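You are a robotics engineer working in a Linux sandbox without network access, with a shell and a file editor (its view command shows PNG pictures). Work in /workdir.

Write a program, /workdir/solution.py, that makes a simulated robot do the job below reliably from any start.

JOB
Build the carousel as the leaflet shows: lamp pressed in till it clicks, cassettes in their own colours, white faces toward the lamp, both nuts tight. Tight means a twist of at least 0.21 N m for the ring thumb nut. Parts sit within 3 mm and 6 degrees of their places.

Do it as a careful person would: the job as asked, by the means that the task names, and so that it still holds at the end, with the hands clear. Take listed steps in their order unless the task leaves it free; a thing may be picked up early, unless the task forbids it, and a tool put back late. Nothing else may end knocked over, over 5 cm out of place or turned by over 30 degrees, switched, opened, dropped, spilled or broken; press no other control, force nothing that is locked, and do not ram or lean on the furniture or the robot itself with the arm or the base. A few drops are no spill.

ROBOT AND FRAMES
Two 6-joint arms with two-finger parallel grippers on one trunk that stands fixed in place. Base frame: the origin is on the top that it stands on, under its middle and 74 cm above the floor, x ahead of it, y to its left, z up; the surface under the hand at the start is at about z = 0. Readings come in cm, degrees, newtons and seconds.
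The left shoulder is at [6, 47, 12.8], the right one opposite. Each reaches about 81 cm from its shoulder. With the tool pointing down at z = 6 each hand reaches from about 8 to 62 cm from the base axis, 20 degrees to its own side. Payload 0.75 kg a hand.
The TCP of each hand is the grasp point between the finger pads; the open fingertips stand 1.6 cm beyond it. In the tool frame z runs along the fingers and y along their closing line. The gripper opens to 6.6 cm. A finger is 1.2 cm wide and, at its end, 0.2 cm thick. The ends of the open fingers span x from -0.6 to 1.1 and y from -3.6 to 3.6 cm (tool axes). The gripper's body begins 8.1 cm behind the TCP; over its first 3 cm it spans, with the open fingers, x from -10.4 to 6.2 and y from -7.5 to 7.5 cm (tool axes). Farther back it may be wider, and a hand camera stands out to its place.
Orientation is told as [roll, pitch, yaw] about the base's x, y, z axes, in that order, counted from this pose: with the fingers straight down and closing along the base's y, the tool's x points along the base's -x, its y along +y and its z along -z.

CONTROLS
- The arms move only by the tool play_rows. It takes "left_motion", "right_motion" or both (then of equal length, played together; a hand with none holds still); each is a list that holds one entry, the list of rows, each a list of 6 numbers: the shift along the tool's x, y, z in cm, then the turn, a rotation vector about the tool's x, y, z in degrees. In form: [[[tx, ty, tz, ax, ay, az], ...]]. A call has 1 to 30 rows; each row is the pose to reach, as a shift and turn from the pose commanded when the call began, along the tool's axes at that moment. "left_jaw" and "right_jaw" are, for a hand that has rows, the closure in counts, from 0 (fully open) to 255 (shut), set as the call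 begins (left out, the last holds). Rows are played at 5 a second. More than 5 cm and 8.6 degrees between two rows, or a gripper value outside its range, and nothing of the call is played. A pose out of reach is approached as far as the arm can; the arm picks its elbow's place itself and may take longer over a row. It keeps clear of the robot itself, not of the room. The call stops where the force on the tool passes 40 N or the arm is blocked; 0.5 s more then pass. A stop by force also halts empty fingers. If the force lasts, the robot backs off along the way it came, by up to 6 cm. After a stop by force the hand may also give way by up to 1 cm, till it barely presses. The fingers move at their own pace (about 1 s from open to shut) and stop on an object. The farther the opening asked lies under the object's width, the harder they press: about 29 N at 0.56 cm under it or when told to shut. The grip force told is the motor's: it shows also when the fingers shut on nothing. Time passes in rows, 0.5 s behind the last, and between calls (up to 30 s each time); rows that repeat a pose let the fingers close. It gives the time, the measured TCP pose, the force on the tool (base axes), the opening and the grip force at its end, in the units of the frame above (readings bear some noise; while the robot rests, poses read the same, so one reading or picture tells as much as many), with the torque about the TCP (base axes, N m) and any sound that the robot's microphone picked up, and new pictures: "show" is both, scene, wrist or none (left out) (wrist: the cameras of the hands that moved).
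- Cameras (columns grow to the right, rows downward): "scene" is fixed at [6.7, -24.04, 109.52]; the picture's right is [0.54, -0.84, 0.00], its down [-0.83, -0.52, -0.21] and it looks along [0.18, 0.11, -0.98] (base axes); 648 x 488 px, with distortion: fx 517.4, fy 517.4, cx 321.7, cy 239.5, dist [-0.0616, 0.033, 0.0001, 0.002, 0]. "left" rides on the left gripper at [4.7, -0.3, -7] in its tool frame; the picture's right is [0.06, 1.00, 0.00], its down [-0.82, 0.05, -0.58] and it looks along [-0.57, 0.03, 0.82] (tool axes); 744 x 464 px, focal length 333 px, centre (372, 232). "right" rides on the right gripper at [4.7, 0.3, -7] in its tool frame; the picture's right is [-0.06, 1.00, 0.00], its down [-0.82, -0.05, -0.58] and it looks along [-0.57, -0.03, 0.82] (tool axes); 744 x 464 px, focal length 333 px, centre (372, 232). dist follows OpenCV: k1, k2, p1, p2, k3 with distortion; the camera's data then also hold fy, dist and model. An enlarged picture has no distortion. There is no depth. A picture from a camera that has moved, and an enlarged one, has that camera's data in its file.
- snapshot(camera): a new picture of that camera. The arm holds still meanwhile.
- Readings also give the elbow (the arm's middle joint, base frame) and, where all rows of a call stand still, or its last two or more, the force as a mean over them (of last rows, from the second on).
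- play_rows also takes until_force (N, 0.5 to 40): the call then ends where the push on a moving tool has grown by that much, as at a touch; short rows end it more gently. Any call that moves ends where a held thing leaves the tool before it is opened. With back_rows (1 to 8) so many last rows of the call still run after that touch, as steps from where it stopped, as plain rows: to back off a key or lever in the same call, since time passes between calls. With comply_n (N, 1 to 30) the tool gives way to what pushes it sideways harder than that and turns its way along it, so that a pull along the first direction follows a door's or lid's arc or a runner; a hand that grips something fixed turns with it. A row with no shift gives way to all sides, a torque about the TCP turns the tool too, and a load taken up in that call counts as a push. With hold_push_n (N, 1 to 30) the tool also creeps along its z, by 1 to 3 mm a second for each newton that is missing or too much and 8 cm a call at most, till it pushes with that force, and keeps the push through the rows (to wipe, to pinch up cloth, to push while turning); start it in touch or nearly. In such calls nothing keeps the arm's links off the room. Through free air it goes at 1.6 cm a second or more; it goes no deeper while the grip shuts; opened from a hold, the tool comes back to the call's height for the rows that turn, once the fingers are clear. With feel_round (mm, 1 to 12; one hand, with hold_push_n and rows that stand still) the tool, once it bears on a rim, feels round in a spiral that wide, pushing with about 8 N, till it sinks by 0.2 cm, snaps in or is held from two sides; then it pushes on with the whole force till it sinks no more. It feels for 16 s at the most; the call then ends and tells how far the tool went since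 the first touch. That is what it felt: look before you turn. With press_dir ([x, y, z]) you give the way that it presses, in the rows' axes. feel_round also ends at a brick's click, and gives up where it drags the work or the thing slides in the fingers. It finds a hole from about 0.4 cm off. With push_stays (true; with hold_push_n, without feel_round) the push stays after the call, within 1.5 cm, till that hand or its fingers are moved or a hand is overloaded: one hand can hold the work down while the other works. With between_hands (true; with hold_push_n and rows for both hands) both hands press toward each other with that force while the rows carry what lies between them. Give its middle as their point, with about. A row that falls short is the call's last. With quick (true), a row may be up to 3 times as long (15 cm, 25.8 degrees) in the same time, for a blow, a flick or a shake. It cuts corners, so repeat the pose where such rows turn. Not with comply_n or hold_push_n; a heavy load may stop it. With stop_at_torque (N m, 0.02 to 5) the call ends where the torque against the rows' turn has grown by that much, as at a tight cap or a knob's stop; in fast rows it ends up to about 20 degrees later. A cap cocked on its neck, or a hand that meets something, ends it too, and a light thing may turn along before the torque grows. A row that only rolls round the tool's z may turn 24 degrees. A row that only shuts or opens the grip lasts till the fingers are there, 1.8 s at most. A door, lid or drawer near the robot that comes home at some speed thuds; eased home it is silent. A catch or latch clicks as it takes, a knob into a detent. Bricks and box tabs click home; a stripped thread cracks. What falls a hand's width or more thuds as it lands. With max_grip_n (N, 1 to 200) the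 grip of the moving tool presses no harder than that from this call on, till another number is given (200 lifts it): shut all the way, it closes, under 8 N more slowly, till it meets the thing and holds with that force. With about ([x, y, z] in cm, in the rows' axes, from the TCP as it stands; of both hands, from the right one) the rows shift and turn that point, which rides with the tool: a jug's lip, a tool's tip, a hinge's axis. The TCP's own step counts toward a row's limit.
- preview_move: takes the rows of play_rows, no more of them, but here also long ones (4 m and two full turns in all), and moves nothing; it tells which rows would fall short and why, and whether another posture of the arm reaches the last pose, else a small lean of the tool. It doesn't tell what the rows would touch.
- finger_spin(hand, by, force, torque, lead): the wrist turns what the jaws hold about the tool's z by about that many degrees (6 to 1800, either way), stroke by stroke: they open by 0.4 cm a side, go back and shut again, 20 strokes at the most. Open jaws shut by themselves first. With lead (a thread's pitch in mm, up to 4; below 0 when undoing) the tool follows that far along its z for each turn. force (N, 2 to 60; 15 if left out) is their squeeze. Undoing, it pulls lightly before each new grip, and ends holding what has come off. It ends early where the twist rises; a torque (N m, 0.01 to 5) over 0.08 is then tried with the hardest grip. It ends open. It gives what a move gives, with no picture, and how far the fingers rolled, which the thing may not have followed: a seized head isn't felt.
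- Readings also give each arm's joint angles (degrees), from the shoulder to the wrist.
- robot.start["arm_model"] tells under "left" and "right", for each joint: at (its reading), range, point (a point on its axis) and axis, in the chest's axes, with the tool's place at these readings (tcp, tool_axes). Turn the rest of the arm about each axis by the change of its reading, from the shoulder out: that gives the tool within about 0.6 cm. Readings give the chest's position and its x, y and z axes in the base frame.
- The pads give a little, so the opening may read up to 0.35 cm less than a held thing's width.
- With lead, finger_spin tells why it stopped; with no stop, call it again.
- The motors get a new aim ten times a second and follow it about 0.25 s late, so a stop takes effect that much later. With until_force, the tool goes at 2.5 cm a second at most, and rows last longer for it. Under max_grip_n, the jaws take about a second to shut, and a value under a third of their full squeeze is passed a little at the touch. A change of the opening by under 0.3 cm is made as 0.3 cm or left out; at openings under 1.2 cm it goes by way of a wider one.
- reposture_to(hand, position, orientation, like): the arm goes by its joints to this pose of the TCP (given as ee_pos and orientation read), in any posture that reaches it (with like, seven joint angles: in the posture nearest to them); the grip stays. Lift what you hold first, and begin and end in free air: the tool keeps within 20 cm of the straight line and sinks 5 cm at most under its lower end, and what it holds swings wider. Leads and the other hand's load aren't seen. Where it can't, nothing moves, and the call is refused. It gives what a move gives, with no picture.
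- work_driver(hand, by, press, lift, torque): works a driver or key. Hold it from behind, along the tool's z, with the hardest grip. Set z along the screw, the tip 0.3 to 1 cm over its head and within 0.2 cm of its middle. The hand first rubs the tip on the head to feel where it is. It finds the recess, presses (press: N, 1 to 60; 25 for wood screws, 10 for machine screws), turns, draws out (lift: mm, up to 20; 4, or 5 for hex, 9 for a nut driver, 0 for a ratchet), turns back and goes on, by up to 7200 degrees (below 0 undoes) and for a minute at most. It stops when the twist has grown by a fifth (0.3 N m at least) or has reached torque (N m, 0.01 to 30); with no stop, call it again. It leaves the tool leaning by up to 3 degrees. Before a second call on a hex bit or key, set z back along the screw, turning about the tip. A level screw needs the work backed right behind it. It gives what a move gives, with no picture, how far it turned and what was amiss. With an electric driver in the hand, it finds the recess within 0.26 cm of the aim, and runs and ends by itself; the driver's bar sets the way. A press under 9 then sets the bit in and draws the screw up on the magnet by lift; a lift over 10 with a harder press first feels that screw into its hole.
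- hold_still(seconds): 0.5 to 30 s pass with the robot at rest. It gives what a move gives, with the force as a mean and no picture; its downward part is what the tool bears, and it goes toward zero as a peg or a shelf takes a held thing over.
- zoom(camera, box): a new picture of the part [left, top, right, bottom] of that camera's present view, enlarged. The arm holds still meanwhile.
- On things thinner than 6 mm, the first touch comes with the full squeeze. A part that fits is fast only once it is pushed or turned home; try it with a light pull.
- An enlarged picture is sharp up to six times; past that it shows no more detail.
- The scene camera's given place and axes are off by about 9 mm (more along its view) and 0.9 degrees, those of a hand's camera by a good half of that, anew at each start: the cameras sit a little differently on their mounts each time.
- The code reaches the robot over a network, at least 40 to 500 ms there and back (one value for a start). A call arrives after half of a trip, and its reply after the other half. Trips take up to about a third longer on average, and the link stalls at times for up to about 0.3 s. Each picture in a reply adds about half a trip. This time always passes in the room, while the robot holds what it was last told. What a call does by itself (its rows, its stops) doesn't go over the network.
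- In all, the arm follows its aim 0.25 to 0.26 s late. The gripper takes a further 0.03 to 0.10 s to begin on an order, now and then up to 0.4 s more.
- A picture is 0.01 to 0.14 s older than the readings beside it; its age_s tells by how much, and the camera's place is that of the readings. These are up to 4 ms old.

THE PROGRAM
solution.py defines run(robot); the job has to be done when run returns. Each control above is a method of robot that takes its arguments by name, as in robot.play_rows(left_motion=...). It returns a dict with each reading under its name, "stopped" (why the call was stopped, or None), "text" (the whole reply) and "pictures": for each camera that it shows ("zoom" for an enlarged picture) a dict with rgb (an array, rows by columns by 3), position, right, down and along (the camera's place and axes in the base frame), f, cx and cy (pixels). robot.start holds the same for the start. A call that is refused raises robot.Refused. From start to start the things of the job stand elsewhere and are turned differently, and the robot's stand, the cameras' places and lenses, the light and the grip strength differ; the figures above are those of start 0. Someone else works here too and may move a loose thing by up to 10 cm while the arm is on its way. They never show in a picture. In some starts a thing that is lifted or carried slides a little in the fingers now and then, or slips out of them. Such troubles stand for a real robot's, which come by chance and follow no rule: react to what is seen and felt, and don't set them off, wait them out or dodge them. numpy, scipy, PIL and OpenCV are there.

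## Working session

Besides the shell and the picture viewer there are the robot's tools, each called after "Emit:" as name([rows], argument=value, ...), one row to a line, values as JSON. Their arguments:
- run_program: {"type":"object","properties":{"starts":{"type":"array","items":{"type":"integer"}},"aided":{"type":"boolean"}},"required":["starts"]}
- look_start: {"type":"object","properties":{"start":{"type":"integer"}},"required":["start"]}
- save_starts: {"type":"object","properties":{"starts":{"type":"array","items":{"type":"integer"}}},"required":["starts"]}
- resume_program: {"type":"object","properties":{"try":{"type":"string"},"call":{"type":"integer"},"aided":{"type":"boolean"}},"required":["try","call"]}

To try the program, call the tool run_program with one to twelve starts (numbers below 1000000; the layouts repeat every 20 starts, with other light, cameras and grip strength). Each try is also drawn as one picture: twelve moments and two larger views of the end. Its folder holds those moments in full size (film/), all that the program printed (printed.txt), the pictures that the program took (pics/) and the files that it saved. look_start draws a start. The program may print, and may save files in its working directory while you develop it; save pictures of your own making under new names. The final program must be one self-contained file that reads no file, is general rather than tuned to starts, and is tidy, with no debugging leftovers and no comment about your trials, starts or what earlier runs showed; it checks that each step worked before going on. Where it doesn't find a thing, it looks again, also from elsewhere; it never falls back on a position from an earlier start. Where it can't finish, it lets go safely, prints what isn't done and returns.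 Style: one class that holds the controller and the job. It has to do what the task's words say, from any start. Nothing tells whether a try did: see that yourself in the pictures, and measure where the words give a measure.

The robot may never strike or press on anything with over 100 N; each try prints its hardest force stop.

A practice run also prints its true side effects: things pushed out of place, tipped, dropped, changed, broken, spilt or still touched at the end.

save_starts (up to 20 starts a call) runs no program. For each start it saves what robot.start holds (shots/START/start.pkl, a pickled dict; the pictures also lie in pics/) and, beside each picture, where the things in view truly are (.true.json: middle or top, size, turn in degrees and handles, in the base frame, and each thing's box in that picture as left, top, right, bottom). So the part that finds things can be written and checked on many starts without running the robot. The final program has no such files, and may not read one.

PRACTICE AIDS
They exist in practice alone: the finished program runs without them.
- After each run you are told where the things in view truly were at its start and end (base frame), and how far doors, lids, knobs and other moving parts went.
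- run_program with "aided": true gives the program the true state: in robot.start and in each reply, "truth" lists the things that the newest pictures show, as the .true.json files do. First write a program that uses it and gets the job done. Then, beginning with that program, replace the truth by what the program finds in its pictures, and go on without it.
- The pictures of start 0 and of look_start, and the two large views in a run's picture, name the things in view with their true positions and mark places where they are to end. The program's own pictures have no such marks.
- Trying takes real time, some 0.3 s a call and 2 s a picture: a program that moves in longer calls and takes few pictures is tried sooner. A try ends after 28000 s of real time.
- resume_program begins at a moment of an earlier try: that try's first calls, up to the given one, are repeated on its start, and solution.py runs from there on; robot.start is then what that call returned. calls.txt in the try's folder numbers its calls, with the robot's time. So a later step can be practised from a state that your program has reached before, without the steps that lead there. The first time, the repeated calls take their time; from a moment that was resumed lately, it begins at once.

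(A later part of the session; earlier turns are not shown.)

```bash
cd /workdir && wc -l dev/p*.py && cat mk.sh rs.sh lg.sh
```

```text
   85 dev/p1_math.py
  193 dev/p2_shape.py
  258 dev/p3_vision.py
  107 dev/p4_arm.py
  168 dev/p5_things.py
  188 dev/p6_ctrl.py
  345 dev/p7_job.py
 1344 total
#!/bin/bash
# mk.sh [script]: debug build; mk.sh final: the real thing
cd /workdir
if [ "$1" = final ]; then cat dev/p[1-9]*.py dev/z_run.py > solution.py
else (echo "import time"; cat dev/p[1-9]*.py dev/dbg.py dev/${1:-s_all}.py) > solution.py; fi
python3 -c "import solution"; rm -rf __pycache__
#!/bin/bash
# rs.sh run call [script]: build for resuming
cd /workdir; ./mk.sh $3; echo "RESUME = '$(ls -d /workdir/runs/$(printf %03d $1)_*)/ck_$2.pkl'" >> solution.py
#!/bin/bash
# lg.sh run [from-pattern] [n]
f=$(ls -d /workdir/runs/$(printf %03d $1)_*)/log.txt
awk -v p="${2:-plan}" '$0~p{f=1} f' $f | grep -v -e calibrate -e 'settle True' -e '  grip ' | sed 's/  */ /g; s/ cassette//g' | cut -c1-${4:-170} | head -${3:-60}
```

```bash
cd /workdir && cat dev/p6_ctrl.py
```

```text
# ---------------------------------------------------------------- the controller and the job

class Carousel:
    """Drives the robot's arms and cameras, and builds the carousel with them."""

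    def __init__(self, robot):
        self.robot = robot
        self.left, self.right = self.arms = [make_arm(name, robot.start) for name in ("left", "right")]
        self.read(robot.start)
        for arm in self.arms:
            arm.aim = arm.q + slack(arm, arm.q)[0]
        self.base = make_thing("base", base_model(), [])
        self.lamp, self.sleeve, self.ring = make_lamp(), make_sleeve(), make_ring()
        self.cassettes = [make_cassette(colour) for colour in SLOT_ANGLES]
        self.nuts = [make_nut("first nut", 1), make_nut("second nut", -1)]
        self.parts = [self.lamp, *self.cassettes, self.sleeve, self.ring, *self.nuts]
        self.scene = Record(error=np.eye(4), tint=np.ones(3))
        self.sightings, self.views, self.clicked, self.reply = [], [], False, None

    # ------------------------------------------------------------ moving

    def read(self, reply):
        for arm in self.arms:
            attitude = Rotation.from_euler("xyz", reply[arm.name + "_orientation"], degrees=True).as_matrix() @ DOWN
            arm.q = refine(arm, np.array(reply[arm.name + "_joint angles"])[JOINTS], pose(attitude, reply[arm.name + "_ee_pos"]))
            arm.width, arm.force = reply[arm.name + "_width"], np.array(reply[arm.name + "_ft_force"])

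    def call(self, control, **arguments):
        reply = getattr(self.robot, control)(**arguments)
        self.read(reply)
        sounds = reply["text"].partition("heard:")[2].partition("\n")[0]
        self.clicked |= "snap" in sounds or "click" in sounds
        return reply

    def play(self, arm, aims, opening=None, **options):
        """Play joint commands as rows; False if the call was stopped."""
        if opening is not None:
            options[arm.name + "_jaw"] = int(np.clip(round((OPEN - opening) / OPEN * 255), 0, 255))
        for first in range(0, len(aims), 20):
            origin = inv(forward(arm, arm.aim)[0])
            steps = [origin @ forward(arm, aim)[0] for aim in aims[first:first + 20]]
            options[arm.name + "_motion"] = [[[*map(float, step[:3, 3]), *map(float, rotvec(step))] for step in steps]]
            self.reply = self.call("play_rows", **options)
            arm.aim = aims[first:first + 20][-1]
            if self.reply["stopped"]:
                arm.aim = arm.q + slack(arm, arm.q)[0]
                return False
        return True

    def follow(self, arm, path, rest=0, **options):
        """Lead the joints along a path, each commanded beyond it by its friction's slack."""
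        middle, half = slack(arm, arm.q)
        side, last, aims = np.zeros(6), arm.q, []
        for q in path:
            going = np.abs(q - last) > 0.05
            side, last = np.where(going, np.sign(q - last), side), np.where(going, q, last)
            middle, half = slack(arm, q)
            aims.append(last + middle + half * side)
        start = arm.q
        done = self.play(arm, spaced(arm, [arm.aim] + aims) + aims[-1:] * rest, **options)
        if done:
            middle, half = slack(arm, arm.q)
            offset = arm.aim - arm.q - middle
            offset += 0.6 * (side * (arm.q - start) > 0.25) * (half * side - offset)
            arm.aim = arm.q + middle + np.clip(offset, -half, half)
        return done

    def move(self, arm, T, pace=3.0, pivot=(0, 0, 0), **options):
        """Move the tool to T so that its pivot goes in a straight line, `pace` cm a row."""
        start, path = tool_pose(arm) @ shift(*pivot), [arm.q]
        step = gap(T @ shift(*pivot), start)
        count = int(max(2, np.ceil(norm(step[:3]) / pace), np.ceil(norm(step[3:]) / 6)))
        for share in np.linspace(0, 1, count + 1)[1:]:
            path.append(solve(arm, nudge(start, step * share) @ shift(*-np.array(pivot)), path[-1]))
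            if path[-1] is None:
                raise Trouble(f"the {arm.name} arm can't reach {T[:3, 3].round()}")
        return self.follow(arm, path[1:], **options)

    def swing(self, arm, T, **options):
        """Move the tool to T by its joints, at an evenly changing height."""
        goal, start = solve(arm, T), tool_pose(arm)
        if goal is None:
            raise Trouble(f"the {arm.name} arm can't reach {T[:3, 3].round()}")
        path, count = [], int(max(2, np.abs(goal - arm.q).max() / 7.5, norm(gap(T, start)[:3]) / 3.5))
        for share in np.linspace(0, 1, count + 1)[1:]:
            q = arm.q + (goal - arm.q) * share
            between = tool_pose(arm, q)
            between[2, 3] = max(between[2, 3], start[2, 3] + (T[2, 3] - start[2, 3]) * share)
            raised = solve(arm, between, q)
            path.append(q if raised is None else raised)
        return self.follow(arm, path, **options)

    def settle(self, arm, T, point=(0, 0, 0), within=0.07, tries=4):
        """Step down to T, correcting on the way, until a point that rides with the tool lies where T puts it.

        Coming from above leaves the joints' friction set for going on straight down.
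        """
        for attempt in range(tries):
            for height in (0.5, 0.25, 0):
                self.move(arm, shift(z=height) @ T, pivot=point)
            miss = gap(T @ shift(*point), tool_pose(arm) @ shift(*point))
            if norm(miss[:2]) < within and norm(miss[3:]) < 8 * within:
                return True
        return False

    def push(self, arm, newtons, point):
        """Press straight down for a moment through a point in the tool's frame, then ease off."""
        relaxed = arm.q + slack(arm, arm.q)[0]
        beyond = strain(arm, [0, 0, -newtons], point)
        self.play(arm, spaced(arm, [arm.aim] + [relaxed + beyond * share for share in (0.25, 0.5, 0.7, 0.85, 1, 1, 1)]))
        self.play(arm, spaced(arm, [arm.aim] + [arm.q + slack(arm, arm.q)[0] + beyond * share for share in (0.5, 0)]))

    def roll(self, arm, angle, step=24.0, rest=0, **options):
        """Turn the tool about its own axis alone, `step` degrees a row; False if the call was stopped."""
        count = int(np.ceil(abs(angle) / step))
        rows = [[0, 0, 0, 0, 0, float(wrap(angle * min(k + 1, count) / count))] for k in range(count + rest)]
        self.reply = self.call("play_rows", **{arm.name + "_motion": [rows]}, **options)
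        arm.aim = np.r_[arm.aim[:5], arm.q[5] if self.reply["stopped"] else arm.aim[5] + angle]
        return not self.reply["stopped"]

    def grip(self, arm, opening, **options):
        self.play(arm, [arm.aim], opening, **options)

    # ------------------------------------------------------------ looking

    def look(self, arm):
        picture = self.robot.snapshot(camera=arm.name)["pictures"][arm.name]
        view = make_view(picture)
        view.arm, view.tint, view.width = arm, arm.tint, arm.width
        arm.q = view.q = refine(arm, arm.q, view.pose @ inv(arm.told_mount))
        self.place_view(view)
        hide_fingers(view, view.tool, arm.width)
        return view

    def place_view(self, view):
        view.tool = tool_pose(view.arm, view.q)
        view.pose = view.tool @ view.arm.mount

    def look_from_above(self):
        view = make_view(self.robot.snapshot(camera="scene")["pictures"]["scene"])
        view.pose, view.tint = self.scene.error @ view.pose, self.scene.tint
        for arm in self.arms:
            T, _, joints = forward(arm, arm.q + arm.offsets)
            spine = [joints[0], joints[1], joints[2], joints[4], apply(T, [0, 0, -7])]
            for a, b in zip(spine, spine[1:]):
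                hide(view, project(view, np.array([a, b])), int(3.5 * view.f / norm(b - view.pose[:3, 3])))
        return view

    def viewpoint(self, arm, target, facing, pitch, distance):
        """A tool pose from which the clear part of the hand's picture is filled by the target."""
        T = hand_pose((0, 0, 0), facing, pitch)
        T[:3, 3] = target - apply(T, arm.mount[:3, 3] + distance * unit(np.array([-0.28, 0, 1])))
        return within_reach(arm, T, apply(inv(T), target))

    def find_fingers(self, arm):
        """See where the camera sits on its gripper."""
        self.play(arm, [arm.aim], 3.0, show="wrist")
        picture = self.reply["pictures"][arm.name]
        arm.told_mount = arm.mount = inv(forward(arm, arm.q)[0]) @ camera_pose(picture)
        for opening in (3.0, OPEN):
            self.grip(arm, opening)
            view = make_view(self.robot.snapshot(camera=arm.name)["pictures"][arm.name])
            view.pose = arm.mount
            found = fit([view], fingers_model(arm.width), np.eye(4), [0.5] * 6, 40)
            if found.share > 0.5:
                self.sightings.append(Record(arm=arm, q=None, seen=inv(view.pose) @ found.pose))
                arm.mount = shift(*-found.pose[:3, 3]) @ arm.mount

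    def calibrate(self):
        """Find the joint offsets and camera mounts that best agree with all sightings of the base and the fingers."""
        anchor = shift(*self.base.pose[:2, 3]) @ turn(z=heading(self.base.pose[:3, 0]))

        def misfit(x):
            for arm, own in zip(self.arms, x[:24].reshape(2, 12)):
                arm.offsets, arm.mount = own[:6], nudge(arm.told_mount, own[6:])
            self.base.pose = nudge(anchor, np.r_[x[24:26], 0, 0, 0, x[26]])
            misses = [x[:24] / np.tile(np.repeat([1.5, 3.0, 0.4, 0.5], 3), 2), x[24:] / 20]
            for s in self.sightings:
                if s.q is None:
                    misses.append(gap(s.arm.mount @ s.seen, np.eye(4)) / np.repeat([0.05, 0.5], 3))
                else:
                    misses.append(gap(tool_pose(s.arm, s.q) @ s.arm.mount @ s.seen, self.base.pose) / np.repeat([0.06, 0.15], 3))
            return np.concatenate(misses)

        best = least_squares(misfit, np.zeros(27), max_nfev=8)
        return np.abs(misfit(best.x)[27:]).max(initial=0)
```

```bash
cd /workdir && cat dev/p7_job.py
```

```text
    # ------------------------------------------------------------ surveying the bench

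    def park(self, arm):
        self.travel(arm, hand_pose(arm.shoulder * [1, 1, 0] + [17, -4 * arm.side, 30], 0))

    def balance(self, view, T, owner):
        """Take a camera's colour cast from the base's grey plate."""
        pixels = project(view, apply(T, np.r_[round_about(4.2, PLATE_TOP, 24), round_about(5.4, PLATE_TOP, 24)]))
        grey = np.median(pick(view.rgb, pixels[shows(view, pixels)]), 0)
        owner.tint[:] = np.clip(grey / grey.mean(), 0.85, 1.15)
        view.maps = {}

    def sight_base(self, arm, facing, pitch, distance):
        """Look at the base from one side, and use it to calibrate the arm."""
        self.travel(arm, self.viewpoint(arm, apply(self.base.pose, [0, 0, PLATE_TOP]), facing, pitch, distance), rest=2)
        view = self.look(arm)
        found = fit([view], self.base.shape, self.base.pose, [2, 2, 2, 4, 4, 4], 14)
        if found.share < 0.6:
            found = find_base([view], self.base.shape, self.base.pose[:3, 3] + grid(14, 1), np.arange(0, 360, 10))
        if found.share > 0.45:
            self.balance(view, found.pose, arm)
            self.sightings.append(Record(arm=arm, q=view.q, seen=inv(view.pose) @ found.pose))
            self.calibrate()
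        return view

    def look_round(self, arm, turned=0):
        """Pictures of the bench on an arm's side."""
        views = []
        for azimuth, out, facing in ((25, 28, 20), (55, 42, 35), (72, 40, -40)) if arm is self.left else ((25, 30, -60), (0, 24, 0), (-25, 30, 60)):
            position = arm.shoulder * [1, 1, 0] + polar(out, -arm.side * (azimuth + turned / 4), 30)
            self.travel(arm, hand_pose(position, -arm.side * (azimuth + facing + turned), 4), rest=1)
            views.append(self.look(arm))
        return views

    def survey(self):
        for arm in self.arms:
            self.park(arm)
            self.find_fingers(arm)
        overhead = self.look_from_above()
        found = find_base([overhead], self.base.shape, TABLE[::3], np.arange(0, 360, 10))
        if found.share < 0.3:
            raise Trouble("the base was not found")
        self.base.pose = shift(*found.pose[:2, 3]) @ turn(z=heading(found.pose[:3, 0]))
        self.balance(overhead, found.pose, self.scene)
        for arm, shots in ((self.right, ((0, 0, 32), (-90, 0, 32), (-45, 20, 32), (45, 20, 32), (100, 0, 32))),
                           (self.left, ((0, 25, 38), (-50, 10, 36), (50, 10, 36)))):
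            out = heading(self.base.pose[:3, 3] - arm.shoulder)
            self.views += [self.sight_base(arm, out + facing, pitch, distance) for facing, pitch, distance in shots]
            self.views += self.look_round(arm)
            self.park(arm)
        for view in self.views:
            self.place_view(view)
        self.scene.error = shift(*(self.base.pose[:3, 3] - found.pose[:3, 3]))
        overhead.pose = self.scene.error @ overhead.pose
        self.views.append(overhead)
        for part in self.parts:
            self.locate(part, self.views)

    def locate(self, thing, views):
        """Find a thing in these views, anywhere but on the base or where its twin is."""
        free = norm(TABLE - self.base.pose[:3, 3]) > 10.5
        for nut in self.nuts:
            if thing in self.nuts and nut is not thing and nut.pose is not None:
                free &= norm(TABLE[:, :2] - nut.pose[:2, 3]) > 2.2
        found = find(thing, views, TABLE[free])
        thing.pose, thing.stance = (found.pose, found.stance) if found else (None, None)
        return found is not None

    def search(self, thing):
        """Look for a thing afresh, with each camera in turn and from more and more sides."""
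        for arm in self.arms:
            self.park(arm)
        views = [self.look_from_above()]
        for turned in (0, 30, -30):
            for arm in self.arms:
                views += self.look_round(arm, turned)
                self.park(arm)
            if self.locate(thing, views):
                return
        raise Trouble(f"the {thing.name} was not found")

    # ------------------------------------------------------------ carrying

    def lowest(self, arm):
        """The point of the hand or its load that hangs lowest, in the tool's frame."""
        return np.array([0, 0, 1.6]) if arm.load is None or arm.grip[2, 3] < 1.6 else arm.grip[:3, 3]

    def travel(self, arm, T, **options):
        """Rise above everything on the bench and swing over to T, or to above it."""
        pivot = self.lowest(arm)

        def raised(pose_):
            return within_reach(arm, shift(z=max(0, CLEAR_HEIGHT - apply(pose_, pivot)[2])) @ pose_, pivot)

        now = tool_pose(arm)
        if apply(now, pivot)[2] < CLEAR_HEIGHT - 0.8:
            self.move(arm, raised(now), pivot=pivot)
        other = self.arms[arm is self.left]
        if norm((tool_pose(other) - T)[:2, 3]) < 32 and abs(tool_pose(other)[1, 3]) < 40 or other.side * tool_pose(other)[1, 3] < 12 and other.side * T[1, 3] > -12:
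            self.park(other)
        self.swing(arm, raised(T), **options)

    def room(self, T, opening, thing):
        """How much room the gripper has at T, among the other things, above the bench and before the leaflet."""
        points = apply(T, gripper_points(opening))
        local = apply(inv(self.base.pose), points)
        posts = np.maximum(norm(np.c_[np.abs(local[:, 0]) - PITCH_RADIUS, local[:, 1]]) - 0.75, local[:, 2] - STUD_TOP)
        rooms = [distance_to(other, other.pose, points) for other in self.parts
                 if other is not thing and other.pose is not None and (other is not self.ring or other.seat is None)]
        return min(*rooms, (LEAFLET_FOOT - points[:, 0] + 0.5 * points[:, 2]).min(), 9 if thing in self.nuts else posts.min())

    def drawback(self, arm, T, opening, thing):
        """How awkward a tool pose is; infinite if the arm can't take it."""
        stretch = norm(apply(T, arm.wrist) - arm.shoulder) - WRIST_REACH
        q = solve(arm, T) if stretch < 1 else None
        if q is None or abs(q[5]) > 160:
            return np.inf
        return 2 * max(0, stretch + 1) + abs(q[5]) / 200 + 12 * max(0, 0.5 - self.room(T, opening, thing))

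    def best_goal(self, arm, thing, grip, goals):
        """Of the poses that would do for a thing held thus, the least awkward, and how awkward it is."""
        costs = [self.drawback(arm, goal @ inv(grip), thing.width + 0.8, thing) for goal in goals]
        return goals[int(np.argmin(costs))], min(costs)

    def plan(self, thing, place, arms):
        """The best arm and grasp for a thing at a place, and whether it can go straight into the carousel from there."""
        options = []
        for arm in arms:
            for grasp, cost in thing.grasps:
                stretch = norm(apply(place @ grasp, arm.wrist) - arm.shoulder) - WRIST_REACH
                if stretch < 1:
                    options.append((cost + 2 * max(0, stretch + 1), cost, arm, grasp))
        best = Record(cost=np.inf, arm=None, grasp=None, direct=False)
        goals = [self.base.pose @ goal for goal in thing.goals[::1 + len(thing.goals) // 10]]
        for bound, cost, arm, grasp in sorted(options, key=lambda option: option[0]):
            plain = arm is self.right and (thing is self.lamp or thing is self.ring or grasp[2, 2] < -0.999)
            if bound + DETOUR * (not plain) >= best.cost - 0.1 or (thing is self.lamp and not plain):
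                continue
            cost += self.drawback(arm, place @ grasp, thing.gape, thing)
            onward = self.best_goal(arm, thing, inv(grasp), goals)[1] / 4 if plain and cost < best.cost else np.inf
            direct = onward < (20 if thing is self.lamp else DETOUR + 2)
            cost += onward if direct or thing is self.lamp else DETOUR + 2 * plain
            if cost < best.cost:
                best = Record(cost=cost, arm=arm, grasp=grasp, direct=direct)
        return best

    def inspect(self, arm, thing, T):
        """Look at a thing from above a grasp, a cassette also from the side; False if it isn't about there."""
        toward = np.sign(T[:3, 1] @ (arm.shoulder - T[:3, 3]))
        for aside in (0,) if thing.round_sided else (7, -7, 10):
            self.travel(arm, T @ shift(0.5, aside * toward, -12), opening=OPEN, rest=1)
            view = self.look(arm)
            found = recognise(view, thing, thing.stance, (thing.pose @ inv(thing.stance.place))[:3, 3], 2.1, [thing.pose])
            if found.share < 0.3:
                return False
            turned = wrap(heading(found.pose[:3, 0]) - heading(thing.pose[:3, 0]), 180)
            thing.pose = self.same_way(thing, found.pose)
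            if thing.round_sided or facing_margin(view, thing, thing.pose) > 0.3:
                return True
            T = pose(rot((0, 0, turned)) @ T[:3, :3], T[:3, 3])
        return False

    def same_way(self, thing, T):
        """Of the poses that look alike, the one nearest to the thing's last known pose."""
        yaws = thing.stance.yaws
        period = 1 if len(yaws) == 1 else yaws[-1] + yaws[1]
        turned = heading(T[:3, 0]) - heading(thing.pose[:3, 0])
        return T @ turn(z=wrap(turned, period) - turned) if period < 360 else T

    def take(self, arm, thing, grasp):
        """Close in on a thing, grip it and lift it clear; False if it isn't in the hand then."""
        pivot = (0, 0, 1.6)
        self.travel(arm, shift(z=4) @ thing.pose @ grasp, opening=max(thing.gape, 3.2))
        self.move(arm, within_reach(arm, shift(z=4) @ thing.pose @ grasp, pivot, WRIST_REACH + 1), rest=1)
        found = refit(self.look(arm), thing.shape, thing.pose, thing.stance.spread, 28)
        if found.share < 0.4 or norm(gap(found.pose, thing.pose)[:3]) > 1.5:
            return False
        thing.pose = found.pose
        T = thing.pose @ grasp
        top = apply(thing.pose, thing.shape.points)[:, 2].max()
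        above = shift(z=top + 0.4 - apply(T, pivot)[2]) @ T
        self.grip(arm, thing.gape)
        self.settle(arm, above, pivot, 0.15)
        if not self.move(arm, T, 0.8, until_force=10):
            return False
        self.move(arm, T)
        self.grip(arm, 0)
        if abs(arm.width - thing.width) > 0.5:
            self.grip(arm, thing.gape)
            return False
        arm.load, arm.grip = thing, inv(tool_pose(arm)) @ thing.pose
        arm.grip = shift(y=-apply(arm.grip, grasp[:3, 3])[1]) @ arm.grip
        self.move(arm, within_reach(arm, shift(z=2.5) @ tool_pose(arm), self.lowest(arm), WRIST_REACH + 1.3), 0.8, self.lowest(arm))
        return self.holds(arm)

    def holds(self, arm):
        if arm.load is not None and abs(arm.width - arm.load.width) > 0.6:
            arm.load.pose, arm.load = None, None
        return arm.load is not None

    def see_load(self, arm, view):
        """Measure how the thing lies in the hand."""
        if not self.holds(arm):
            return False
        found = refit(view, arm.load.shape, view.tool @ arm.grip, [0.4, 0.1, 0.4, 2, 4, 2], 50, about=view.tool)
        if found.share > 0.4:
            arm.grip = inv(view.tool) @ found.pose
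        return found.share > 0.4

    def let_go(self, arm):
        thing = arm.load
        thing.pose, arm.load = tool_pose(arm) @ arm.grip, None
        self.grip(arm, min(OPEN, thing.width + 1.0))
        self.move(arm, within_reach(arm, shift(z=3.5) @ tool_pose(arm), (0, 0, 1.6), WRIST_REACH + 1.3), 1.2, (0, 0, 1.6))

    def free_spot(self):
        """A bare place on the bench that both hands reach well."""
        far = np.max([norm(TABLE[:, :2] - arm.shoulder[:2]) for arm in self.arms], 0)
        cells = TABLE[(far < 54) & (TABLE[:, 0] > 12)]
        disc = np.r_[round_about(1, 0), round_about(2.4, 0, 16), round_about(3.6, 0, 24)]
        cost = 20 * vote(self.views, cells, [("edge", disc, 1)]) + np.max([norm(cells - arm.shoulder) for arm in self.arms], 0) / 4
        for other in self.parts + [self.base]:
            if other.pose is not None and all(other is not arm.load for arm in self.arms):
                cost += 3 * np.maximum(0, 6 + other.shape.size[0] / 2 - norm(cells[:, :2] - other.pose[:2, 3]))
        return cells[cost.argmin()]

    def set_down(self, arm):
        """Stand the thing in the hand on a free spot."""
        thing, spot = arm.load, self.free_spot()
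        goal = min((shift(*spot) @ turn(z=yaw) for yaw in range(0, 360, 30)),
                   key=lambda place: self.drawback(arm, place @ inv(arm.grip), thing.gape, thing)
                   + (0 if thing.round_sided else self.plan(thing, place, [self.right]).cost))
        self.travel(arm, goal @ inv(arm.grip))
        self.move(arm, shift(z=3) @ goal @ inv(arm.grip), pivot=self.lowest(arm), rest=1)
        if not self.see_load(arm, self.look(arm)) and arm.load is None:
            return
        self.settle(arm, shift(z=0.6) @ goal @ inv(arm.grip), tries=1)
        self.move(arm, shift(z=-0.6) @ goal @ inv(arm.grip), 0.15, until_force=4)
        self.let_go(arm)
        thing.stance = thing.stances[0]

    def fetch(self, thing):
        """Get a thing into the right hand, by way of a free spot if need be."""
        for _ in range(8):
            if thing.pose is None:
                self.search(thing)
            plan = self.plan(thing, thing.pose, self.arms)
            if plan.arm is None:
                raise Trouble(f"the {thing.name} is out of reach")
            if not self.inspect(plan.arm, thing, thing.pose @ plan.grasp):
                thing.pose = None
                continue
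            plan = self.plan(thing, thing.pose, [plan.arm])
            if plan.arm is not None and self.take(plan.arm, thing, plan.grasp):
                if plan.direct:
                    return
                self.set_down(plan.arm)
        raise Trouble(f"the {thing.name} could not be picked up")

    # ------------------------------------------------------------ putting parts in

    def see_base(self, view):
        """Measure where the base stands; False if it isn't about where it was."""
        others = [(part.shape, self.base.pose @ part.seat) for part in self.parts if part.seat is not None]
        if view.arm.load is not None:
            others.append((view.arm.load.shape, view.tool @ view.arm.grip))
        found = refit(view, self.base.shape, self.base.pose, [1, 1, 1, 1, 1, 3], 14, others)
        if found.share > 0.4:
            self.base.pose = found.pose
            for part in self.parts:
                if part.seat is not None:
                    part.pose = found.pose @ part.seat
        return found.share > 0.4

    def bring_over(self, thing, goal, height):
        """Hold the thing in the right hand exactly over its place, its foot at this height."""
        arm = self.right

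        def target(z):
            T = self.base.pose @ shift(z=z - goal[2, 3]) @ goal @ inv(arm.grip)
            return within_reach(arm, T, arm.grip[:3, 3], WRIST_REACH + 1)

        T = target(CLEAR_HEIGHT)
        self.travel(arm, T @ shift(y=3 * np.sign(T[:3, 1] @ (arm.shoulder - T[:3, 3]))), rest=1)
        view = self.look(arm)
        if not self.see_load(arm, view) or not self.see_base(view):
            return False
        self.move(arm, target(max(height + 0.8, 13)), 2.0, arm.grip[:3, 3])
        self.move(arm, target(height + 0.8), 2.0, arm.grip[:3, 3], rest=1)
        view = self.look(arm)
        if not self.holds(arm) or not self.see_base(view) or fit([view], thing.shape, view.tool @ arm.grip, [0.05] * 6, 0).share < 0.4:
            return False
        self.settle(arm, target(height), arm.grip[:3, 3], thing.leeway)
        return True

    def lower(self, thing, goal):
        """Lower the thing into its place, on past mere friction; how far above the place it stays."""
        arm = self.right
        for _ in range(3):
            reached = self.move(arm, self.base.pose @ shift(z=-0.25) @ goal @ inv(arm.grip), 0.3, until_force=thing.push)
            height = (inv(self.base.pose) @ tool_pose(arm) @ arm.grip)[2, 3]
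            if reached or height < goal[2, 3] + 0.15 or abs(height - thing.entry) < 0.25:
                break
        return height - goal[2, 3]

    def press_home(self, thing):
        """Press ever harder until the thing clicks."""
        for newtons in (12, 16, 20, 24, 28, 32):
            if not self.clicked and self.holds(self.right):
                self.push(self.right, newtons, self.right.grip[:3, 3])
        return self.clicked

    def screw(self, nut):
        """Run a nut down its stud and tighten it."""
        arm = self.right
        for _ in range(5):
            reply = self.call("finger_spin", hand=arm.name, by=1800, force=12, torque=0.3, lead=1.25)
            arm.aim = arm.q + slack(arm, arm.q)[0]
            self.look(arm)
            if reply["stopped"]:
                break
        return True

    def insert(self, thing):
        arm = self.right
        for _ in range(5):
            if not self.holds(arm):
                self.fetch(thing)
            goal = inv(self.base.pose) @ self.best_goal(arm, thing, arm.grip, [self.base.pose @ goal for goal in thing.goals])[0]
            if not self.bring_over(thing, goal, thing.entry + 0.25):
                continue
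            self.clicked = False
            short = self.lower(thing, goal)
            if thing is self.lamp:
                done = short < 1.0 and self.press_home(thing)
            elif thing in self.nuts:
                done = self.screw(thing)
            else:
                done = short < 0.4
            if done:
                self.let_go(arm)
                thing.seat = goal
                return
        raise Trouble(f"the {thing.name} would not go in")
```

```bash
cd /workdir && cat dev/p1_math.py dev/p2_shape.py
```

```text
"""Build the light carousel: lamp, eight cassettes, filter sleeve, top ring and two thumb nuts.

Lengths are in cm, angles in degrees; poses are 4 x 4 matrices.
"""
from types import SimpleNamespace as Record

import cv2
import numpy as np
from scipy.optimize import least_squares
from scipy.spatial import ConvexHull
from scipy.spatial.transform import Rotation

# ---------------------------------------------------------------- poses

DOWN = np.diag([-1.0, 1.0, -1.0])


def pose(rot=np.eye(3), pos=(0, 0, 0)):
    out = np.eye(4)
    out[:3, :3], out[:3, 3] = rot, pos
    return out


def shift(x=0.0, y=0.0, z=0.0):
    return pose(pos=(x, y, z))


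def rot(vector):
    return cv2.Rodrigues(np.radians(np.asarray(vector, float)))[0]


def turn(x=0.0, y=0.0, z=0.0):
    return pose(rot((x, y, z)))


def rotvec(matrix):
    return np.degrees(Rotation.from_matrix(matrix[:3, :3]).as_rotvec())


def inv(T):
    return pose(T[:3, :3].T, -T[:3, :3].T @ T[:3, 3])


def apply(T, points):
    return np.asarray(points, float) @ T[:3, :3].T + T[:3, 3]


def nudge(T, step):
    """T shifted by step[:3] and turned about its own origin by step[3:], along the outer axes."""
    return pose(rot(step[3:]) @ T[:3, :3], T[:3, 3] + step[:3])


def gap(A, B):
    """The step that nudges pose B to pose A."""
    return np.r_[A[:3, 3] - B[:3, 3], rotvec(A[:3, :3] @ B[:3, :3].T)]


def norm(v):
    return np.linalg.norm(v, axis=-1)


def unit(v):
    return v / np.maximum(norm(v), 1e-9)[..., None]


def wrap(angle, period=360.0):
    return (angle + period / 2) % period - period / 2


def heading(v):
    return float(np.degrees(np.arctan2(v[1], v[0])))


def lean(T):
    """The angle between a pose's z and the vertical."""
    return float(np.degrees(np.arccos(np.clip(T[2, 2], -1, 1))))


def ramp(x, low, high):
    return np.clip((x - low) / (high - low), 0, 1)


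def polar(radius, angle, z=0.0):
    radius, angle, z = np.broadcast_arrays(radius, np.radians(angle), z)
    return np.stack([radius * np.cos(angle), radius * np.sin(angle), z], -1)


# ---------------------------------------------------------------- models: solids, and edges to look for

SPACING = 0.1
TINGES = {  # hue, its tolerance, and the least saturation
    "brown": (18, 11, 0.2), "purple": (268, 18, 0.2), "blue": (228, 10, 0.38), "teal": (185, 12, 0.3),
    "green": (138, 22, 0.2), "yellow": (50, 9, 0.33), "orange": (22, 10, 0.35), "red": (355, 10, 0.3),
    "brass": (40, 14, 0.3), "amber": (32, 14, 0.13)}
PLAIN = ["unknown", "metal", "grey", "white", "glass"]
STUFFS = [*PLAIN, "black", *TINGES]


def line(a, b):
    a, b = np.asarray(a, float), np.asarray(b, float)
    n = max(2, int(norm(b - a) / SPACING))
    return [("edge", a + np.outer((np.arange(n) + 0.7) / (n + 0.4), b - a), np.tile(unit(b - a), (n, 1)))]


def lines(starts, ends):
    return [part for a, b in zip(starts, ends) for part in line(a, b)]


def loop(corners):
    return lines(corners, np.roll(corners, -1, 0))


def curve(points):
    return [("edge", points, unit(np.roll(points, -1, 0) - np.roll(points, 1, 0)))]


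def circle(radius, z, x=0.0):
    angles = np.linspace(0, 360, max(20, int(2 * np.pi * radius / SPACING)), endpoint=False)
    return curve(polar(radius, angles, z) + [x, 0, 0])


def rectangle(x, y, z, frame=np.eye(4)):
    return apply(frame, [[-x, -y, z], [x, -y, z], [x, y, z], [-x, y, z]])


def hull(stuff, *corners):
    return [("hull", np.unique(ConvexHull(np.concatenate(corners)).equations.round(6), axis=0), stuff)]


def block(stuff, x, y, z0, z1, frame=np.eye(4)):
    return hull(stuff, rectangle(x, y, z0, frame), rectangle(x, y, z1, frame))


def tube(stuff, radius, z0, z1, bore=0.0, x=0.0, rims=(0, 1), sides=True):
    parts = [("tube", np.array([x, 0]), radius, bore, z0, z1, stuff)]
    for k in rims:
        parts += circle(radius, (z0, z1)[k], x)
    return parts + [("wall", np.array([x, 0]), radius, z0, z1)] * sides


def model(parts):
    kinds = {kind: [part[1:] for part in parts if part[0] == kind] for kind in ("edge", "hull", "tube", "wall")}
    points, ways = (np.concatenate(a) for a in zip(*kinds["edge"]))
    return Record(points=points, ways=ways, hulls=kinds["hull"], tubes=kinds["tube"], walls=kinds["wall"],
                  middle=(points.min(0) + points.max(0)) / 2, size=np.ptp(points, axis=0))


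def outline(shape, eye):
    """Points on the edges and their directions, with the round walls' sides as seen from the eye."""
    parts = [("edge", shape.points, shape.ways)]
    for at, radius, z0, z1 in shape.walls:
        away = eye[:2] - at
        if norm(away) > 1.3 * radius:
            for side in (-1, 1):
                p = at + polar(radius, heading(away) + side * np.degrees(np.arccos(radius / norm(away))))[:2]
                parts += line([*p, z0], [*p, z1])
    return np.concatenate([part[1] for part in parts]), np.concatenate([part[2] for part in parts])


def cast(shape, T, eye, rays):
    """How far along each ray the shape's first solid lies, and what it is made of."""
    eye, rays = apply(inv(T), eye), rays @ T[:3, :3]
    depth, made_of = np.full(len(rays), np.inf), np.zeros(len(rays), int)

    def keep(enter, leave, stuff):
        hit = (enter < leave) & (enter > 0) & (enter < depth)
        depth[hit], made_of[hit] = enter[hit], STUFFS.index(stuff)

    with np.errstate(all="ignore"):
        for planes, stuff in shape.hulls:
            rate = planes[:, :3] @ rays.T
            t = -(planes[:, :3] @ eye + planes[:, 3])[:, None] / rate
            keep(np.where(rate < 0, t, -np.inf).max(0), np.where(rate >= 0, t, np.inf).min(0), stuff)
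        flat = (rays[:, :2] ** 2).sum(1)
        for at, radius, bore, z0, z1, stuff in shape.tubes:
            e = eye[:2] - at
            middle = -(rays[:, :2] @ e) / flat
            miss = e @ e / flat - middle ** 2
            half = np.sqrt(radius ** 2 / flat - miss)
            a, b = (z0 - eye[2]) / rays[:, 2], (z1 - eye[2]) / rays[:, 2]
            enter = np.maximum(np.minimum(a, b), middle - half)
            leave = np.minimum(np.maximum(a, b), middle + half)
            if bore:
                half = np.sqrt(bore ** 2 / flat - miss)
                enter = np.where(np.abs(enter - middle) < half, middle + half, enter)
            keep(enter, leave, stuff)
    return depth, made_of


# ---------------------------------------------------------------- the carousel's parts (origins under their middles)

SLOT_ANGLES = {"brown": 144, "purple": 108, "blue": 72, "teal": 36,
               "green": -36, "yellow": -72, "orange": -108, "red": -144}
PITCH_RADIUS = 7.6
PLATE_TOP, SLOT_TOP, SOCKET_TOP, POST_TOP, STUD_TOP = 2.0, 3.97, 3.48, 12.2, 14.4


def slot(colour):
    """Where a cassette stands on the base; its white face, on its -y side, looks at the lamp."""
    return turn(z=SLOT_ANGLES[colour] - 90) @ shift(0, PITCH_RADIUS, PLATE_TOP)


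def base_model():
    parts = tube("grey", 10.09, 0.47, 1.76, sides=False) + circle(9.9, PLATE_TOP)
    for colour in SLOT_ANGLES:
        F, top = slot(colour), SLOT_TOP - PLATE_TOP
        for side in (-1, 1):
            parts += block(colour, 1.945, 0.146, 0, top - 0.1, F @ shift(y=0.79 * side))
            parts += block(colour, 0.152, 0.937, 0, top - 0.1, F @ shift(x=1.793 * side))
        foot, rim = rectangle(1.945, 0.937, 0, F), rectangle(1.945, 0.937, top, F)
        parts += loop(foot) + loop(rim) + lines(foot, rim)
        parts += loop(rectangle(1.641, 0.644, 0, F)) + loop(rectangle(1.641, 0.644, 1.66, F))
    parts += tube("black", 2.873, PLATE_TOP, 2.77, bore=2.41, sides=False) + circle(2.41, PLATE_TOP)
    parts += tube("white", 1.335, PLATE_TOP, 3.34, bore=0.73, rims=(1,)) + circle(0.73, SOCKET_TOP)
    for x in (-PITCH_RADIUS, PITCH_RADIUS):
        foot, top = (polar(0.752, np.arange(6) * 60, z) + [x, 0, 0] for z in (PLATE_TOP, 12.05))
        parts += tube("metal", 0.64, PLATE_TOP, 12.05, x=x, rims=(), sides=False) + lines(foot, top) + loop(top)
        parts += tube("metal", 0.39, 12.05, 14.25, x=x, rims=()) + circle(0.3, 14.35, x)
    return model(parts)


def cassette_model(colour):
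    foot, low, top = rectangle(1.48, 0.48, 0), rectangle(1.6, 0.6, 0.2), rectangle(1.6, 0.6, 10)
    parts = hull(colour, foot, low, top) + loop(foot) + loop(top) + lines(low, top)
    for stuff, x, y, z0, z1 in (("white", 1.46, -0.61, 2.3, 9.61), (colour, 1.05, -0.62, 2.9, 5.2),
                                (colour, 1.05, -0.62, 6.7, 9.0), ("black", 0.4, 0.61, 4.5, 7.5)):
        parts += block(stuff, x, 0.05, z0, z1, shift(y=y - 0.05 * np.sign(y)))
        parts += loop(np.array([[-x, y, z0], [x, y, z0], [x, y, z1], [-x, y, z1]]))
    return model(parts)


def lamp_model():
    parts = tube("brass", 0.575, 0.18, 1.3, rims=(0,)) + tube("white", 0.94, 1.4, 2.43) + tube("white", 0.94, 8.04, 9.8)
    return model(parts + circle(0.4, 0) + tube("brass", 0.51, 9.9, 10.12, rims=(1,)) + circle(0.43, 10.2))


def sleeve_model():
    return model(tube("black", 2.3, 0, 1.05, bore=1.9) + tube("black", 2.3, 10.2, 11.15, bore=1.9) + circle(1.9, 11.2)
                 + tube("glass", 2.19, 1.05, 10.2, bore=1.9, rims=()))


def ring_model():
    parts = tube("metal", 8.7, 0, 0.8, bore=6.58, sides=False) + circle(6.58, 0) + circle(6.58, 0.8)
    parts += tube("metal", 2.857, 0, 2.4, bore=2.466) + circle(2.466, 0) + circle(2.466, 2.0) + circle(2.72, 2.4)
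    for side in (-1, 1):
        F = shift(x=4.7 * side)
        parts += block("metal", 1.9, 0.57, 0, 0.78, F) + circle(0.48, 0.8, PITCH_RADIUS * side)
        parts += line([8.79 * side, -1.1, 0.8], [8.79 * side, 1.1, 0.8])
        for y in (-0.57, 0.57):
            parts += lines(*(apply(F, [[x, y, 0], [x, y, 0.78]]) for x in (-1.8, 1.7)))
    return model(parts)


def nut_model():
    angles = np.arange(60) * 6.0 + 3
    radii = 1.42 + 0.16 * np.cos(np.radians(5 * angles))
    low, high = polar(radii, angles, 0.52), polar(radii, angles, 1.5)
    parts = curve(low) + curve(high) + curve(polar(radii - 0.16, angles, 1.64))
    for k in range(5):
        lobe = np.arange(-4, 4) + 12 * k
        parts += hull("white", low[lobe], high[lobe], [[0, 0, 0.52], [0, 0, 1.5]])
    parts += tube("white", 1.26, 0.52, 1.64, rims=(), sides=False) + tube("brass", 1.05, 0, 0.3, rims=(0,))
    return model(parts + tube("brass", 0.55, 1.5, 1.7, rims=(1,), sides=False) + circle(0.36, 1.68))


def finger_corners(width, side):
    """In the tool's frame: a fingertip's four corners, then the finger's far inner and near outer edges higher up."""
    corners = np.array([[0.797, 0.219, 1.615], [0.797, -0.01, 1.62], [-0.182, -0.01, 1.62], [-0.182, 0.219, 1.615],
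                        [-2.015, 0.514, -3.5], [1.464, 1.543, -1.5]])
    return (corners + [0, width / 2, 0]) * [1, side, 1]


def fingers_model(width):
    parts = []
    for side in (-1, 1):
        c = finger_corners(width, side)
        parts += hull("black", c) + lines(c[[1, 1, 2, 0]], c[[0, 2, 4, 5]])
    return model(parts)
```

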